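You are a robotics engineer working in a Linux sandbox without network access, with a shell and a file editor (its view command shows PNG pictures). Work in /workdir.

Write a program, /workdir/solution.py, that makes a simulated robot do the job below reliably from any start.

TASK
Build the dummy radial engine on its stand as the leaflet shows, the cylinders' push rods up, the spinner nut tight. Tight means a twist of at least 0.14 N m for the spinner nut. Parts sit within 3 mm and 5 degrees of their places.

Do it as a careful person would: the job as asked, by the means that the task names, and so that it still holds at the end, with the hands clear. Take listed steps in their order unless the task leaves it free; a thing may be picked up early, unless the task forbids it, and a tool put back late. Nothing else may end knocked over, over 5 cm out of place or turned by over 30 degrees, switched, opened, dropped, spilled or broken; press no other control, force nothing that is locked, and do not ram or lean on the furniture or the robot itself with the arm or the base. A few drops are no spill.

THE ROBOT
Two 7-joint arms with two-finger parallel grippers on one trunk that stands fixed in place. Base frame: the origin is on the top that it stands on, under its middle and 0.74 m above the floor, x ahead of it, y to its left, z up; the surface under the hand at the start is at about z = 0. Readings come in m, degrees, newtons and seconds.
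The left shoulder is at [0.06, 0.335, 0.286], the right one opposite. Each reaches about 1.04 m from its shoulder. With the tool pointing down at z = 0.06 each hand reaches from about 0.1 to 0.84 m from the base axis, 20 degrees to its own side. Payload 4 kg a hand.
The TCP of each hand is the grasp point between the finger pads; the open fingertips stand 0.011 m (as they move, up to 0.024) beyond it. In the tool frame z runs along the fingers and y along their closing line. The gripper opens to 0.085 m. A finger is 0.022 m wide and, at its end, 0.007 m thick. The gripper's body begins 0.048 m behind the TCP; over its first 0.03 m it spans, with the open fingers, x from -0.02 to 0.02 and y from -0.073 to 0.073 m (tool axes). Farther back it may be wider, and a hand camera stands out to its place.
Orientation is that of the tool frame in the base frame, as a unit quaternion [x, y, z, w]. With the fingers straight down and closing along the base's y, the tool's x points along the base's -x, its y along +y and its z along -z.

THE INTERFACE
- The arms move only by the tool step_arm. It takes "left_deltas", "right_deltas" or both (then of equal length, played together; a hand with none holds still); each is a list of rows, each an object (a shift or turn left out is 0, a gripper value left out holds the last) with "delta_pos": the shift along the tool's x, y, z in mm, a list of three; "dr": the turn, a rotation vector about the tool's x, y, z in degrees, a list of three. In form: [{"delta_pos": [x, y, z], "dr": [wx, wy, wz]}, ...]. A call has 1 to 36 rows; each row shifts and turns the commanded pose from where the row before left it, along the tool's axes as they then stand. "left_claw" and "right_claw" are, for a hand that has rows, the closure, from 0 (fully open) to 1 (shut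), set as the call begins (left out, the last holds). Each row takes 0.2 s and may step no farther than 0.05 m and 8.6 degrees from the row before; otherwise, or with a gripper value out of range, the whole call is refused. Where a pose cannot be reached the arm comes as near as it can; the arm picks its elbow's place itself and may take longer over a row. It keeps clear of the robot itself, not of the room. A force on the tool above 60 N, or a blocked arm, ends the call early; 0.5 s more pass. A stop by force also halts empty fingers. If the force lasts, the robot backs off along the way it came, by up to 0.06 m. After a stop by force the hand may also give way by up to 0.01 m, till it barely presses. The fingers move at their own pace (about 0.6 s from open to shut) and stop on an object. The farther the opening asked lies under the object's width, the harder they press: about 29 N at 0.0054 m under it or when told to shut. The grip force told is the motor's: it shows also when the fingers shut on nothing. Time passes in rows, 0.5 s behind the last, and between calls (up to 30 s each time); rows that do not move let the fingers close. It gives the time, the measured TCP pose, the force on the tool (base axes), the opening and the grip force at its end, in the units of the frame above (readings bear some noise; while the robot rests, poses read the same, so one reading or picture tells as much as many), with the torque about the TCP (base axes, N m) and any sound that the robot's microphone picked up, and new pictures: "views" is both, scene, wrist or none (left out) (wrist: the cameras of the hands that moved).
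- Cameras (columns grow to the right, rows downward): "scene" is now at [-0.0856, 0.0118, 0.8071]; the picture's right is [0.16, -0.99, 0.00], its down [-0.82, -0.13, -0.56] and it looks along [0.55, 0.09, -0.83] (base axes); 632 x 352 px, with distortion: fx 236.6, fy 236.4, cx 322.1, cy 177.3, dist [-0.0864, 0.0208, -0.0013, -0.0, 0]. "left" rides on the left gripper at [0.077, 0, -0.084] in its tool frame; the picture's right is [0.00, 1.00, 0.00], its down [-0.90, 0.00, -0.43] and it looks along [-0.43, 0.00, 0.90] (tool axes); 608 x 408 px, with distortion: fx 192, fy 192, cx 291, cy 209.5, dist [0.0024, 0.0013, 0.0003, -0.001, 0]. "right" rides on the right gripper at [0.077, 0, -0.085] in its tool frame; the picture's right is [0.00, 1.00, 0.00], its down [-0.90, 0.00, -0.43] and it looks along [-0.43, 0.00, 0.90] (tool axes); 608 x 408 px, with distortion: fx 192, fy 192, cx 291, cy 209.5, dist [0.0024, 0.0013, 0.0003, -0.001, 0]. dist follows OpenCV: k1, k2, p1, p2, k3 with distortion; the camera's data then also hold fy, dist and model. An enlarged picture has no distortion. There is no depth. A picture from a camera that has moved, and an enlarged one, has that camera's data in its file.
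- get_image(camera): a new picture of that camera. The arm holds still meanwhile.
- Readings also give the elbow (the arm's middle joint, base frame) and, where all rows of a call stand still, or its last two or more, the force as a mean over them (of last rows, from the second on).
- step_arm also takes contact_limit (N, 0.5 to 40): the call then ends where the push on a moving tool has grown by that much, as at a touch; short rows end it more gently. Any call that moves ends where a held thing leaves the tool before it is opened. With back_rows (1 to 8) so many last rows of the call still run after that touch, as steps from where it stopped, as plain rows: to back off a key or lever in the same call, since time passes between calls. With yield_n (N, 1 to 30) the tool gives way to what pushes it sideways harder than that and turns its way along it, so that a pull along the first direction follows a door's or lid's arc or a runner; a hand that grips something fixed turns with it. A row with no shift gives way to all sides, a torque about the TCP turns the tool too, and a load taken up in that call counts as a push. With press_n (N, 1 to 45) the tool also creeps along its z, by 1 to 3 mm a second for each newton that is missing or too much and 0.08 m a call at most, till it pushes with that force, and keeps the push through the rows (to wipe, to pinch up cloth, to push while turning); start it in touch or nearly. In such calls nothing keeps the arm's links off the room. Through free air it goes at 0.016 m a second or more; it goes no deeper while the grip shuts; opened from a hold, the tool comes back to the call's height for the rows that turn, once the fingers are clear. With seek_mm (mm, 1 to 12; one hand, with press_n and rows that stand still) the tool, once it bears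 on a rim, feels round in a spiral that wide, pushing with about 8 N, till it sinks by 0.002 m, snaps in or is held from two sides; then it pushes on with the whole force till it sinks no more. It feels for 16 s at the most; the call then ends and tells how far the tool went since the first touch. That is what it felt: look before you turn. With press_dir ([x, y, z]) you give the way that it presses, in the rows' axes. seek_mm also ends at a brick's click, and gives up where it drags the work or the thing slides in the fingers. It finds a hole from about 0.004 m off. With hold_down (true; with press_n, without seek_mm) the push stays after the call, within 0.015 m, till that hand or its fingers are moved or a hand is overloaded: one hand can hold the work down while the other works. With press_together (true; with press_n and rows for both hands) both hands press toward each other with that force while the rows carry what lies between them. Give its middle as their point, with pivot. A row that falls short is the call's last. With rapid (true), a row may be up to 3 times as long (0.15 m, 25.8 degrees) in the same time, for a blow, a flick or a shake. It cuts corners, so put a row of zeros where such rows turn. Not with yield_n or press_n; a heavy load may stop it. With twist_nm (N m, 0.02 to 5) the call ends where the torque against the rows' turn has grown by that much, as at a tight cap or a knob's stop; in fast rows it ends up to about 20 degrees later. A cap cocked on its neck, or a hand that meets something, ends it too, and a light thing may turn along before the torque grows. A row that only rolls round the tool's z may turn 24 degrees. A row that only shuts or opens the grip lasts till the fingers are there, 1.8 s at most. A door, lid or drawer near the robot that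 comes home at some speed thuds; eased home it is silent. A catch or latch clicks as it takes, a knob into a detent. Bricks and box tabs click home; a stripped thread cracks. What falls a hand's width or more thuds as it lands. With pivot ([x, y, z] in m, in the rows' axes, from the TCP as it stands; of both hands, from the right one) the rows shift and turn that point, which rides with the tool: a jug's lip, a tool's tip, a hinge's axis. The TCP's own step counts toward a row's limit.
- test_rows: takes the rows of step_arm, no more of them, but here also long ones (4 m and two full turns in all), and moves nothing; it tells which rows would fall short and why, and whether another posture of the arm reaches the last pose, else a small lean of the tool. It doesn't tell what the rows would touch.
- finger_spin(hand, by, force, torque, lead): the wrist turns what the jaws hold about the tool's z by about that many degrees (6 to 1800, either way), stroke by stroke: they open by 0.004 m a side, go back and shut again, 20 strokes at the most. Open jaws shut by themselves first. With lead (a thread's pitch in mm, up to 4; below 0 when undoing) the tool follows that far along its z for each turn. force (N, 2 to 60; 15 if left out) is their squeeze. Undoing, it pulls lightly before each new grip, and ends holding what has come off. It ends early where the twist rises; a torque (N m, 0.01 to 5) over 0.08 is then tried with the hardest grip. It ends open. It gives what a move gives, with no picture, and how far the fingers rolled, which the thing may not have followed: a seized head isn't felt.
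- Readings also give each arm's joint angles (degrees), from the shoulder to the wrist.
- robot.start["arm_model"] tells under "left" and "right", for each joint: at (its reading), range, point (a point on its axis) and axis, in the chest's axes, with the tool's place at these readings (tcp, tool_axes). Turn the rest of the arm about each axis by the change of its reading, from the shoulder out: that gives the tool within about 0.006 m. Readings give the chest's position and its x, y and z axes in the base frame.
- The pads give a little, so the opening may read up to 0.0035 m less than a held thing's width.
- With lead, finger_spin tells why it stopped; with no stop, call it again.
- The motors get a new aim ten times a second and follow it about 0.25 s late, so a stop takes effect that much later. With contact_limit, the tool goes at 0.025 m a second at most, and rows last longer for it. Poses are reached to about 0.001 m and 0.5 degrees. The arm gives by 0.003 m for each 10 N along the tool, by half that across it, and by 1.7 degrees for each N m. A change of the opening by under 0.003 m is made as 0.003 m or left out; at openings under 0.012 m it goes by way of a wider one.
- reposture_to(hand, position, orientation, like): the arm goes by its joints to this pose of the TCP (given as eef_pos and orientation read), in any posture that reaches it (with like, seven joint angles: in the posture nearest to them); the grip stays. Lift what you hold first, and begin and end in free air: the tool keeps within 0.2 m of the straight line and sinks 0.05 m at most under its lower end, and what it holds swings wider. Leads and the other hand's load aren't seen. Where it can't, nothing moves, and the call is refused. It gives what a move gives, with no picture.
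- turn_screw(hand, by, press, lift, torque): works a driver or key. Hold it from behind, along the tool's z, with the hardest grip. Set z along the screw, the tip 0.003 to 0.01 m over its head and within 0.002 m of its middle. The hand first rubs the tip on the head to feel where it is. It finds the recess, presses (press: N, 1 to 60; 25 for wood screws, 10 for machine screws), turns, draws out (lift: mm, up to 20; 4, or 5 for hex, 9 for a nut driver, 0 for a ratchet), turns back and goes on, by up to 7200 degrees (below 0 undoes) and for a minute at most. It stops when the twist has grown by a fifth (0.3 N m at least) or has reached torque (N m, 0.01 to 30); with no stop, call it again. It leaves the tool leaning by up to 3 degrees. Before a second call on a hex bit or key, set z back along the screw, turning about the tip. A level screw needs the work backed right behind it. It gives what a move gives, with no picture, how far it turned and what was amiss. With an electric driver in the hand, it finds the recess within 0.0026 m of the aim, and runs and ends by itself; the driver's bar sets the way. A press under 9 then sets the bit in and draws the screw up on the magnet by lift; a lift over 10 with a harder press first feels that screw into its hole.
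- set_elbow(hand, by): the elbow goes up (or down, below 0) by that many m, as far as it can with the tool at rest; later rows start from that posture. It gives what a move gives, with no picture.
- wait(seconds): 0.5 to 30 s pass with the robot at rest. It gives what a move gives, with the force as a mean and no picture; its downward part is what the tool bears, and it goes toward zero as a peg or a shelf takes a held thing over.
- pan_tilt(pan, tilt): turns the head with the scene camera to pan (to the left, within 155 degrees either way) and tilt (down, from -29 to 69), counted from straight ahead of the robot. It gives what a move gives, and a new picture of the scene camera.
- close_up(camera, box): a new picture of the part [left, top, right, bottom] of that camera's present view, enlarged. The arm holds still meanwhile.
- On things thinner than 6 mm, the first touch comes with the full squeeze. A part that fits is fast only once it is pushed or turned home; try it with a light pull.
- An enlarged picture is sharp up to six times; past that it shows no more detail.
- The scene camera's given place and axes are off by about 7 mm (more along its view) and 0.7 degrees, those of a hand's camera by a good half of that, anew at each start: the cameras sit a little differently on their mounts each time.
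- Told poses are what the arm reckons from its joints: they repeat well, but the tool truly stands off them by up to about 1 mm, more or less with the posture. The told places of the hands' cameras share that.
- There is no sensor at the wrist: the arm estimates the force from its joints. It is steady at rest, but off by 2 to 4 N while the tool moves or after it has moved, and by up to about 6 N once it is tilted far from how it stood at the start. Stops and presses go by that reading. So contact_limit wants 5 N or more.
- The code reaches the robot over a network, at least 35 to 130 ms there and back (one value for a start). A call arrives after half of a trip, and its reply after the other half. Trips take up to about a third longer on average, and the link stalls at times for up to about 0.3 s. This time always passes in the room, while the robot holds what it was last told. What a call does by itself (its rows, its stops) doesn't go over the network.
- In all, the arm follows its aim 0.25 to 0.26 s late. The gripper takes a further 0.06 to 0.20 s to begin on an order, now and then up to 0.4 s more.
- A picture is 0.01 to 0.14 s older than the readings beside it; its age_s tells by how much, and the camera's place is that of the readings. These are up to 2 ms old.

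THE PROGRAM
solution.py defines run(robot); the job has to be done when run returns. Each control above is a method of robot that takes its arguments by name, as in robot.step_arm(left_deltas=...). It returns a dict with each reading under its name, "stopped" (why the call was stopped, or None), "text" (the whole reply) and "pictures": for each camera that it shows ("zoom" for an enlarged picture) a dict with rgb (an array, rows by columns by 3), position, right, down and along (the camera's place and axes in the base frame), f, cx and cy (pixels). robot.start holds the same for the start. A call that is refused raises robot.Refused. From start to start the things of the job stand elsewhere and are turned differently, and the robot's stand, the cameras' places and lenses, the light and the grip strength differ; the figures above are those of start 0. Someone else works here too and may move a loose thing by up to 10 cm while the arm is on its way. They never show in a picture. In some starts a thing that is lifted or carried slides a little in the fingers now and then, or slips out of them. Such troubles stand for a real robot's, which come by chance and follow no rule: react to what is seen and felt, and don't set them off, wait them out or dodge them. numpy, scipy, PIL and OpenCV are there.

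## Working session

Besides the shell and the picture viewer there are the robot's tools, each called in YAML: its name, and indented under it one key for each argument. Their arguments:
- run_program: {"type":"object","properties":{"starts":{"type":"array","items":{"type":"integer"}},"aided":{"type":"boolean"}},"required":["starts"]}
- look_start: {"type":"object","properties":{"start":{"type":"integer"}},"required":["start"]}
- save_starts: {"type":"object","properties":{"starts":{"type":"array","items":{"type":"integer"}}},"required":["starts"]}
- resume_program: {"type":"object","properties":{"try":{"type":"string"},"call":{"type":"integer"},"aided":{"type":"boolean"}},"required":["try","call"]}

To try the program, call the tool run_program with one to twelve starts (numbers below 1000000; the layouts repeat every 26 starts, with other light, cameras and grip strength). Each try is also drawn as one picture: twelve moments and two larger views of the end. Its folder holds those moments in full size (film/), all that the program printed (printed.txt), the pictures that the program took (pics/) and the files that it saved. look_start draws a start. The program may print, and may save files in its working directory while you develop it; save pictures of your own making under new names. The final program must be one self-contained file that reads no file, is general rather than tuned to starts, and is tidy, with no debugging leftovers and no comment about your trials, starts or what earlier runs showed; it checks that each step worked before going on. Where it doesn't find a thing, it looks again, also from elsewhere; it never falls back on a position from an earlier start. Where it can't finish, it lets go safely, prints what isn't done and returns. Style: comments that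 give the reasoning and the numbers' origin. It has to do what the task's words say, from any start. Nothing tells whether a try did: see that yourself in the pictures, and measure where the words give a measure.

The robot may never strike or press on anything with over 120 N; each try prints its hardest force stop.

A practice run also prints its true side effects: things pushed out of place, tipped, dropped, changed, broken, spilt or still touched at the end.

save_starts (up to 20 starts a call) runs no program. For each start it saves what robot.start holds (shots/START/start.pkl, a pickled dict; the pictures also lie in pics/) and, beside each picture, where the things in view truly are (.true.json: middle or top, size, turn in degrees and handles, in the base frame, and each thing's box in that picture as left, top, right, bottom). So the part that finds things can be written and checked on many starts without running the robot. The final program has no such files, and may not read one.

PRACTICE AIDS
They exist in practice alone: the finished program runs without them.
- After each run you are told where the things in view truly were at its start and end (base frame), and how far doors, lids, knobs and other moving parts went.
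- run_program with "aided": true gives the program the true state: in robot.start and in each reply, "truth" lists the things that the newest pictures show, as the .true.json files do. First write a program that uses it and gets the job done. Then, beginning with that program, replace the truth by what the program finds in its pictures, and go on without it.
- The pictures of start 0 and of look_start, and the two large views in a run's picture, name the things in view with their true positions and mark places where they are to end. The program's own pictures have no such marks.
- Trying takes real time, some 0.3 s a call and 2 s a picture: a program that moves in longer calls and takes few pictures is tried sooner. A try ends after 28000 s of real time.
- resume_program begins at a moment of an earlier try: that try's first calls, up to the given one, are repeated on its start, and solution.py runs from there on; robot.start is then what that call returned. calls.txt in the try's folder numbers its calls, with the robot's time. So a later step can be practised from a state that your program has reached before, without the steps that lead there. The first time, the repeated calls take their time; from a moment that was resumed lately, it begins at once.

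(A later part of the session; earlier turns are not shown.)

```bash
cd /workdir && ls -la . src && cat build.sh && wc -l src/*.py && cat src/a_head.py src/b_shapes.py
```

```text
.:
total 236
drwxr-xr-x  8 agent agent  4096 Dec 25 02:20 .
drwxr-xr-x 22 root  root   4096 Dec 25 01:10 ..
-rwxr-xr-x  1 agent agent   159 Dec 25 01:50 build.sh
-rw-r--r--  1 agent agent  3054 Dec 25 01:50 dev_a.py
-rw-r--r--  1 agent agent  1016 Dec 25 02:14 dev_b.py
-rw-r--r--  1 agent agent  1609 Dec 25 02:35 dev_c.py
-rw-r--r--  1 agent agent  3327 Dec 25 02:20 dev_common.py
-rw-r--r--  1 agent agent  2273 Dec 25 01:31 dims.py
-rw-r--r--  1 agent agent  1920 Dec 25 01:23 kin.py
-rw-r--r--  1 agent agent  2386 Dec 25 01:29 lib0.py
-rw-r--r--  1 agent agent   588 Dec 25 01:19 mont.py
-rw-r--r--  1 agent agent   485 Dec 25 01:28 ov.py
drwxr-xr-x  2 agent agent  4096 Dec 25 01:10 pics
-rw-r--r--  1 agent agent   666 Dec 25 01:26 pt.py
drwxr-xr-x 15 agent agent  4096 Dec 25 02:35 runs
-rw-r--r--  1 agent agent  1837 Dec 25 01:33 shapes0.py
drwxr-xr-x 28 agent agent  4096 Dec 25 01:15 shots
-rw-r--r--  1 agent agent 63624 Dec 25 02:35 sol.py
-rw-r--r--  1 agent agent 65233 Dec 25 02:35 solution.py
drwxr-xr-x  2 agent agent  4096 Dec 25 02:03 src
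drwxr-xr-x  3 agent agent  4096 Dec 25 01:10 start0
-rw-r--r--  1 agent agent  1426 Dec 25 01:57 t_held.py
-rw-r--r--  1 agent agent   983 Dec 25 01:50 t_kin.py
-rw-r--r--  1 agent agent   947 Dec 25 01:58 t_mount.py
-rw-r--r--  1 agent agent   682 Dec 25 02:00 t_nut.py
-rw-r--r--  1 agent agent   900 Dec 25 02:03 t_plan.py
drwxr-xr-x  2 agent agent  4096 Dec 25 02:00 tmp
-rw-r--r--  1 agent agent  4034 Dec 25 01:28 vis0.py

src:
total 76
drwxr-xr-x 2 agent agent  4096 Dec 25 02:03 .
drwxr-xr-x 8 agent agent  4096 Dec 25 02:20 ..
-rw-r--r-- 1 agent agent  2921 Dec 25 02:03 a_head.py
-rw-r--r-- 1 agent agent 11095 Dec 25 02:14 b_shapes.py
-rw-r--r-- 1 agent agent 11322 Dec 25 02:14 c_view.py
-rw-r--r-- 1 agent agent 16922 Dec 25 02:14 d_arm.py
-rw-r--r-- 1 agent agent  3148 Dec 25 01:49 e_cell.py
-rw-r--r-- 1 agent agent  2800 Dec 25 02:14 g_plan.py
-rw-r--r-- 1 agent agent 12089 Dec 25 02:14 h_job.py
#!/bin/bash
# usage: build.sh [devhook.py]
cat src/*.py > solution.py
[ -n "$1" ] && cat dev_common.py "$1" >> solution.py
cat src/*.py dev_common.py > sol.py
   90 src/a_head.py
  221 src/b_shapes.py
  206 src/c_view.py
  295 src/d_arm.py
   63 src/e_cell.py
   64 src/g_plan.py
  225 src/h_job.py
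 1164 total
"""Build the dummy radial engine on its stand.

The leaflet's order: seven cylinders into the crankcase's slots (push rods up), then the cover,
the ignition ring, the drive hub, the propeller, the washer and the spinner nut.

The head camera finds the stand, the table, the leaflet and the wall behind it. A hand camera is
calibrated on the stand, and every part is found, measured in the fingers and checked in its place
by fitting a model of its edges to close-ups. Long moves are planned in joint space, since the
robot keeps clear of itself but not of the room.

Lengths are in m and poses are 4 x 4 matrices in the base frame, unless a comment says otherwise.
"""
from functools import cache, cached_property

import cv2
import numpy as np
from numpy.linalg import inv, norm
from scipy.optimize import least_squares
from scipy.spatial import ConvexHull, KDTree
from scipy.spatial.transform import Rotation

MM = 1e-3
DEG = np.pi / 180
UP = np.array([0.0, 0.0, 1.0])


class Setback(Exception):
    """A step did not work; it may be tried again."""


# ---------------------------------------------------------------- poses

def frame(position=(0, 0, 0), rotation=np.eye(3)):
    pose = np.eye(4)
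    pose[:3, :3], pose[:3, 3] = rotation, position
    return pose


def shift(x=0.0, y=0.0, z=0.0):
    return frame((x, y, z))


def about(axis, degrees):
    return frame(rotation=Rotation.from_euler(axis, degrees, degrees=True).as_matrix())


def nudge(step):
    """The pose of a shift (first three numbers) and a rotation vector (last three)."""
    return frame(step[:3], Rotation.from_rotvec(step[3:]).as_matrix())


def step_of(pose):
    """The inverse of nudge."""
    return np.r_[pose[:3, 3], Rotation.from_matrix(pose[:3, :3]).as_rotvec()]


def between(start, end, stride, degrees):
    """Even steps along the straight way from one pose to another, the last being the end."""
    step = step_of(inv(start) @ end)
    count = int(max(norm(step[:3]) / stride, norm(step[3:]) / (degrees * DEG))) + 1
    return [start @ nudge(step * (k + 1) / count) for k in range(count)]


def apply(pose, points):
    return np.asarray(points) @ pose[:3, :3].T + pose[:3, 3]


def heading(vector):
    return np.degrees(np.arctan2(vector[1], vector[0]))


def heading_change(a, b):
    """The angle between two poses' turns, in degrees."""
    return norm(step_of(inv(a) @ b)[3:]) / DEG


def angle_between(a, b):
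    return np.degrees(np.arctan2(norm(np.cross(a, b)), a @ b))


def off_segment(points, a, b):
    """Distance of points from the segment a-b; all three broadcast."""
    along = b - a
    share = ((points - a) * along).sum(-1) / np.maximum((along * along).sum(-1), 1e-12)
    return norm(points - a - np.clip(share, 0, 1)[..., None] * along, axis=-1)


FINGERS_DOWN = about('x', 180)      # the tool's z down, its x (the camera's side) along x
ON_ITS_SIDE = about('y', 90)        # lays a z axis along x


# ---------------------------------------------------------------- models of the things
# All sizes are in mm and were measured by triangulation from close-ups of the kit.

def box(xs, ys, zs):
    return np.array([[x, y, z] for x in xs for y in ys for z in zs]) * MM


def lathe(*profile, sides=40):
    """Corners of a body of revolution about z, from (radius, height) pairs."""
    a = np.arange(sides) * 2 * np.pi / sides
    return np.vstack([np.column_stack([r * np.cos(a), r * np.sin(a), np.full(sides, z)])
                      for r, z in profile]) * MM


def rounded_box(xs, ys, zs, radius):
    ball = lathe(*[(radius * np.cos(a), radius * np.sin(a)) for a in np.linspace(-90, 90, 9) * DEG],
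                 sides=16)
    core = box(*[(low + radius, high - radius) for low, high in (xs, ys, zs)])
    return (core[:, None] + ball).reshape(-1, 3)


class Shape:
    """Convex solids and the edges that a camera can see on them.

    rims are further circles about z as (radius, height, +1 or -1 for the side they face): the
    mouths of holes and seams, which convex solids cannot have.
    """

    def __init__(self, solids, rims=(), spacing=1.5 * MM):
        self.hulls, self.rims, self.spacing = [ConvexHull(corners) for corners in solids], rims, spacing
        self.solids = [hull.points[hull.vertices] for hull in self.hulls]
        self.planes = [np.unique(hull.equations.round(6), axis=0) for hull in self.hulls]
        corners = np.vstack(self.solids)
        self.middle, self.top = (corners.min(0) + corners.max(0)) / 2, corners[:, 2].max()
        self.radius = norm(corners - self.middle, axis=1).max()

    @cached_property
    def edges(self):
        """Points along all edges, their tangents and the normals of the two faces that meet there."""
        rows = [self._edges_of(k, hull) for k, hull in enumerate(self.hulls)]
        for radius, height, side in self.rims:
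            rim = lathe((radius, height), sides=max(24, int(2 * np.pi * radius * MM / self.spacing)))
            tangent = np.cross(UP, rim) / (radius * MM)
            rows.append(np.hstack([rim, tangent, np.tile(side * UP, (len(rim), 1)), 0 * rim]))
        return np.split(np.vstack(rows), 4, axis=1)

    @cached_property
    def cloud(self):
        """Points all over the shape, about 3 mm apart."""
        points = self.edges[0]
        return points[np.unique((points / (3 * MM)).round(), axis=0, return_index=True)[1]]

    def _edges_of(self, index, hull):
        rows, normals = [], hull.equations[:, :3]
        for i, (triangle, neighbours) in enumerate(zip(hull.simplices, hull.neighbors)):
            for corner, j in enumerate(neighbours):
                if i < j and normals[i] @ normals[j] < 0.9999:
                    a, b = hull.points[np.delete(triangle, corner)]
                    count = max(1, round(norm(b - a) / self.spacing))
                    rest = np.r_[(b - a) / norm(b - a), normals[i], normals[j]]
                    rows += [np.r_[a + (b - a) * (k + 0.5) / count, rest] for k in range(count)]
        rows = np.array(rows)
        for k, planes in enumerate(self.planes):
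            if k != index:
                rows = rows[(rows[:, :3] @ planes[:, :3].T + planes[:, 3]).max(1) > 0.02 * MM]
        return rows

    def hides(self, eye, points):
        """Which points this shape hides from the eye (both in the shape's frame)."""
        rays = points - eye
        end = 1 - 0.3 * MM / norm(rays, axis=1)
        hidden = np.zeros(len(points), bool)
        for planes in self.planes:
            rate = rays @ planes[:, :3].T + 1e-12
            at = -(planes[:, :3] @ eye + planes[:, 3] + 0.03 * MM) / rate
            enter, leave = np.where(rate < 0, at, 0).max(1), np.where(rate > 0, at, 1).min(1)
            hidden |= enter < np.minimum(leave, end)
        return hidden

    def edges_seen(self, eye):
        """Points and tangents of the outline and of the creases (over 30 degrees) in sight."""
        points, tangents, face_a, face_b = self.edges
        front_a, front_b = (((eye - points) * face).sum(1) > 0 for face in (face_a, face_b))
        crease = (face_a * face_b).sum(1) < 0.85
        index = np.flatnonzero((front_a != front_b) | (front_a & crease))
        index = index[~self.hides(eye, points[index])]
        return points[index], tangents[index]

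    def gap(self, points):
        """A lower bound of the points' distance from the shape; negative inside it."""
        return np.min([(points @ planes[:, :3].T + planes[:, 3]).max(-1) for planes in self.planes], axis=0)


def fingertip(opening):
    """How far the fingertips stand beyond the TCP; they swing on links 57.5 mm long."""
    return np.sqrt((57.5 * MM) ** 2 - (opening / 2 - 5.7 * MM) ** 2) - 33 * MM


def hand_shape(opening, camera=True):
    """Both fingers, the gripper's body and its camera, in the tool frame."""
    half, tip = opening / 2 / MM, fingertip(opening) / MM
    finger = np.vstack([box((-x, x), (half, half + thick), (z,)) for x, thick, z in
                        ((11, 8, tip), (11, 13, tip - 4), (20, 32, tip - 45), (20, 36, -48))])
    solids = [finger, finger * [1, -1, 1], box((-22, 22), (-73, 73), (-48, -200))]
    return Shape(solids + [box((-45, 100), (-55, 55), (-75, -200))] * camera)


def stand_shape():
    """Origin on the shaft's axis at the red plate's top, x through the middle of a slot.

    The crankcase is a heptagonal wall from 30 to 35 mm out and 24.5 mm high. Its slots are
    14.7 mm wide, chamfered at the mouth, and end 6 mm over the plate.
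    """
    mitre = np.tan(np.pi / 7)
    solids = [lathe((92, -4), (92, 0), sides=96), lathe((4, 0), (4, 91.8), (3, 96), sides=24)]
    for k in range(7):
        for side in (1, -1):
            post = [[r, side * t, z] for r in (30, 35.1) for t, z in
                    ((7.35, 0), (7.35, 23.15), (8.7, 24.5), (r * mitre, 24.5), (r * mitre, 0))]
            solids.append(apply(about('z', k * 360 / 7), np.array(post) * MM))
        solids.append(apply(about('z', k * 360 / 7), box((30, 35.1), (-7.35, 7.35), (0, 6))))
    return Shape(solids, spacing=2.5 * MM)


def cylinder_shape():
    """Origin in the neck between the two flanges, x toward the head, the push rods on top."""
    rod = apply(ON_ITS_SIDE, lathe((1, 0), sides=12))
    solids = [box((-5.55, -3.15), (-9.9, 9.9), (-9.7, 9.7)),
              box((3.2, 5.75), (-12.85, 12.85), (-12.7, 12.7)),
              apply(ON_ITS_SIDE, lathe((7, -3.15), (7, 3.2), sides=24)),
              apply(ON_ITS_SIDE, lathe((12.6, 5.75), (12.6, 46.5), sides=24))]
    for side in (1, -1):
        solids.append(rounded_box((44.75, 57.65), (2.8, 11.15), (5.4, 18.1), 2.5) * [1, side, 1])
        ends = np.array([[8.7, side * 4.2, 14.2], [44.75, side * 6.6, 15.3]]) * MM
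        solids.append(np.vstack([rod + end for end in ends]))
    return Shape(solids)


def disc(radius, height, chamfer):
    return lathe((radius - chamfer, 0), (radius, chamfer), (radius, height - chamfer),
                 (radius - chamfer, height))


def disc_shape(radius, height, chamfer, bore=4.2):
    return Shape([disc(radius, height, chamfer)], [(bore, height, 1), (bore, 0, -1)])


def cover_shape():
    return Shape([lathe((34.5, 0), (34.5, 4), sides=64), lathe((28.4, 4), (24, 14)),
                  lathe((15, 14), (15, 28.8), (13.8, 30))], [(4.2, 30, 1), (4.2, 0, -1)])


def propeller_shape():
    """The hub, and the blades along x as flat outlines at half its height."""
    outline = ((12, 5.5), (45, 11.5), (65, 12), (90, 9), (108, 5), (114, 1))
    blade = np.array([[r, side * half, z] for r, half in outline
                      for side in (1, -1) for z in (5.9, 6.1)]) * MM
    return Shape([disc(12, 12, 0.4), blade, blade * [-1, 1, 1]], [(4.2, 12, 1), (4.2, 0, -1)])


def nut_shape():
    """A fluted collar 15 mm high under a dome."""
    profile = ((13, 0), (13, 15), (12.4, 19.5), (10.4, 25), (7.6, 29), (4, 31.8), (1, 33))
    return Shape([lathe(*profile, sides=32)], [(4.2, 0, -1), (13.1, 15, 1), (13.1, 15, -1)])


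class Kind:
    """One kind of part.

    rests: the poses in which it lies on the table, the usual ones first; usual: how many those are.
    grips: ways to hold it, best first, as (a point on the tool's axis, the heading of the
        fingers' closing line, their span), all in the part's frame.
    floor: how low the fingertips may reach beside it while it is upright.
    seat: its height over the plate on the finished engine.
    """

    def __init__(self, name, shape, colour, rests, grips, floor, seat, usual=1):
        self.name, self.shape, self.colour, self.rests, self.usual = name, shape, colour, rests, usual
        self.grips = [(np.array(point) * MM, turn, span * MM) for point, turn, span in grips]
        self.floor, self.seat = floor * MM, seat * MM
        # Spheres that enclose it; a long part takes a row of small ones.
        self.balls = ([(shape.middle, shape.radius)] if shape.radius < 0.05 else
                      [(shape.middle + [x, 0, 0], 0.022) for x in np.linspace(-0.1, 0.1, 7)])


def resting(height, rotation=np.eye(4)):
    return shift(z=height * MM) @ rotation


def all_round(height, span):
    return [((0, 0, height), turn, span) for turn in range(0, 360, 15)]


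FLAT = resting(0)
CYLINDER = Kind('cylinder', cylinder_shape(), 'grey', floor=-8, seat=13.6,
                rests=[resting(12.8), resting(12.9, about('x', 90)), resting(12.9, about('x', -90)),
                       resting(12.5, about('x', 180) @ about('y', 6)), resting(5.5, about('y', -90))],
                grips=[((x, 0, 0), turn, 25.5) for x in (24, 31, 17) for turn in (0, 180)]
                + [((26, 0, 5), turn, 63.2) for turn in (90, 270)])
COVER = Kind('cover', cover_shape(), 'grey', [FLAT, resting(30, about('x', 180))], all_round(30, 30), 17, 24.5)
RING = Kind('ignition ring', disc_shape(23, 10, 2, bore=16.5), 'gold', [FLAT], all_round(16, 46), 2, 38.5)
HUB = Kind('drive hub', disc_shape(13, 12, 0.4), 'grey', [FLAT, resting(13, ON_ITS_SIDE)],
           all_round(15, 26), 2, 54.5)
PROPELLER = Kind('propeller', propeller_shape(), 'wood', [FLAT], all_round(16, 24)[::12], 2, 66.5)
WASHER = Kind('washer', disc_shape(12, 4, 0.4), 'blue', [resting(14), FLAT], all_round(11, 24), -3.5, 78.5, usual=2)
NUT = Kind('spinner nut', nut_shape(), 'grey', [resting(13, ON_ITS_SIDE), FLAT], all_round(14, 26), 3, 82.5, usual=2)
KINDS = (CYLINDER, COVER, RING, HUB, PROPELLER, WASHER, NUT)

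STAND = stand_shape()
PLATE_HEIGHT, PLATE_RADIUS = 43 * MM, 92 * MM
WALL_TOP, SHAFT_TOP = 24.5 * MM, 96 * MM

FOOT = Shape([lathe((96, -43), (96, -4))])          # encloses the square board under the plate
PEG = Shape([lathe((36, 0), (36, 5)), lathe((9, 5), (9, 14), (4, 22))])        # the washer's holder

# The leaflet is an A3 board that leans back; its origin is the middle of its lower edge and it
# faces +y. With its prop it fills a wedge 193 mm deep.
LEAFLET_BOARD = np.array([[x, y, z] for x in (-210, 210) for y, z in ((0, 3), (-134, 265))]) * MM
LEAFLET = Shape([np.vstack([LEAFLET_BOARD, box((-210, 210), (0, -193), (0,))])], spacing=10 * MM)
```

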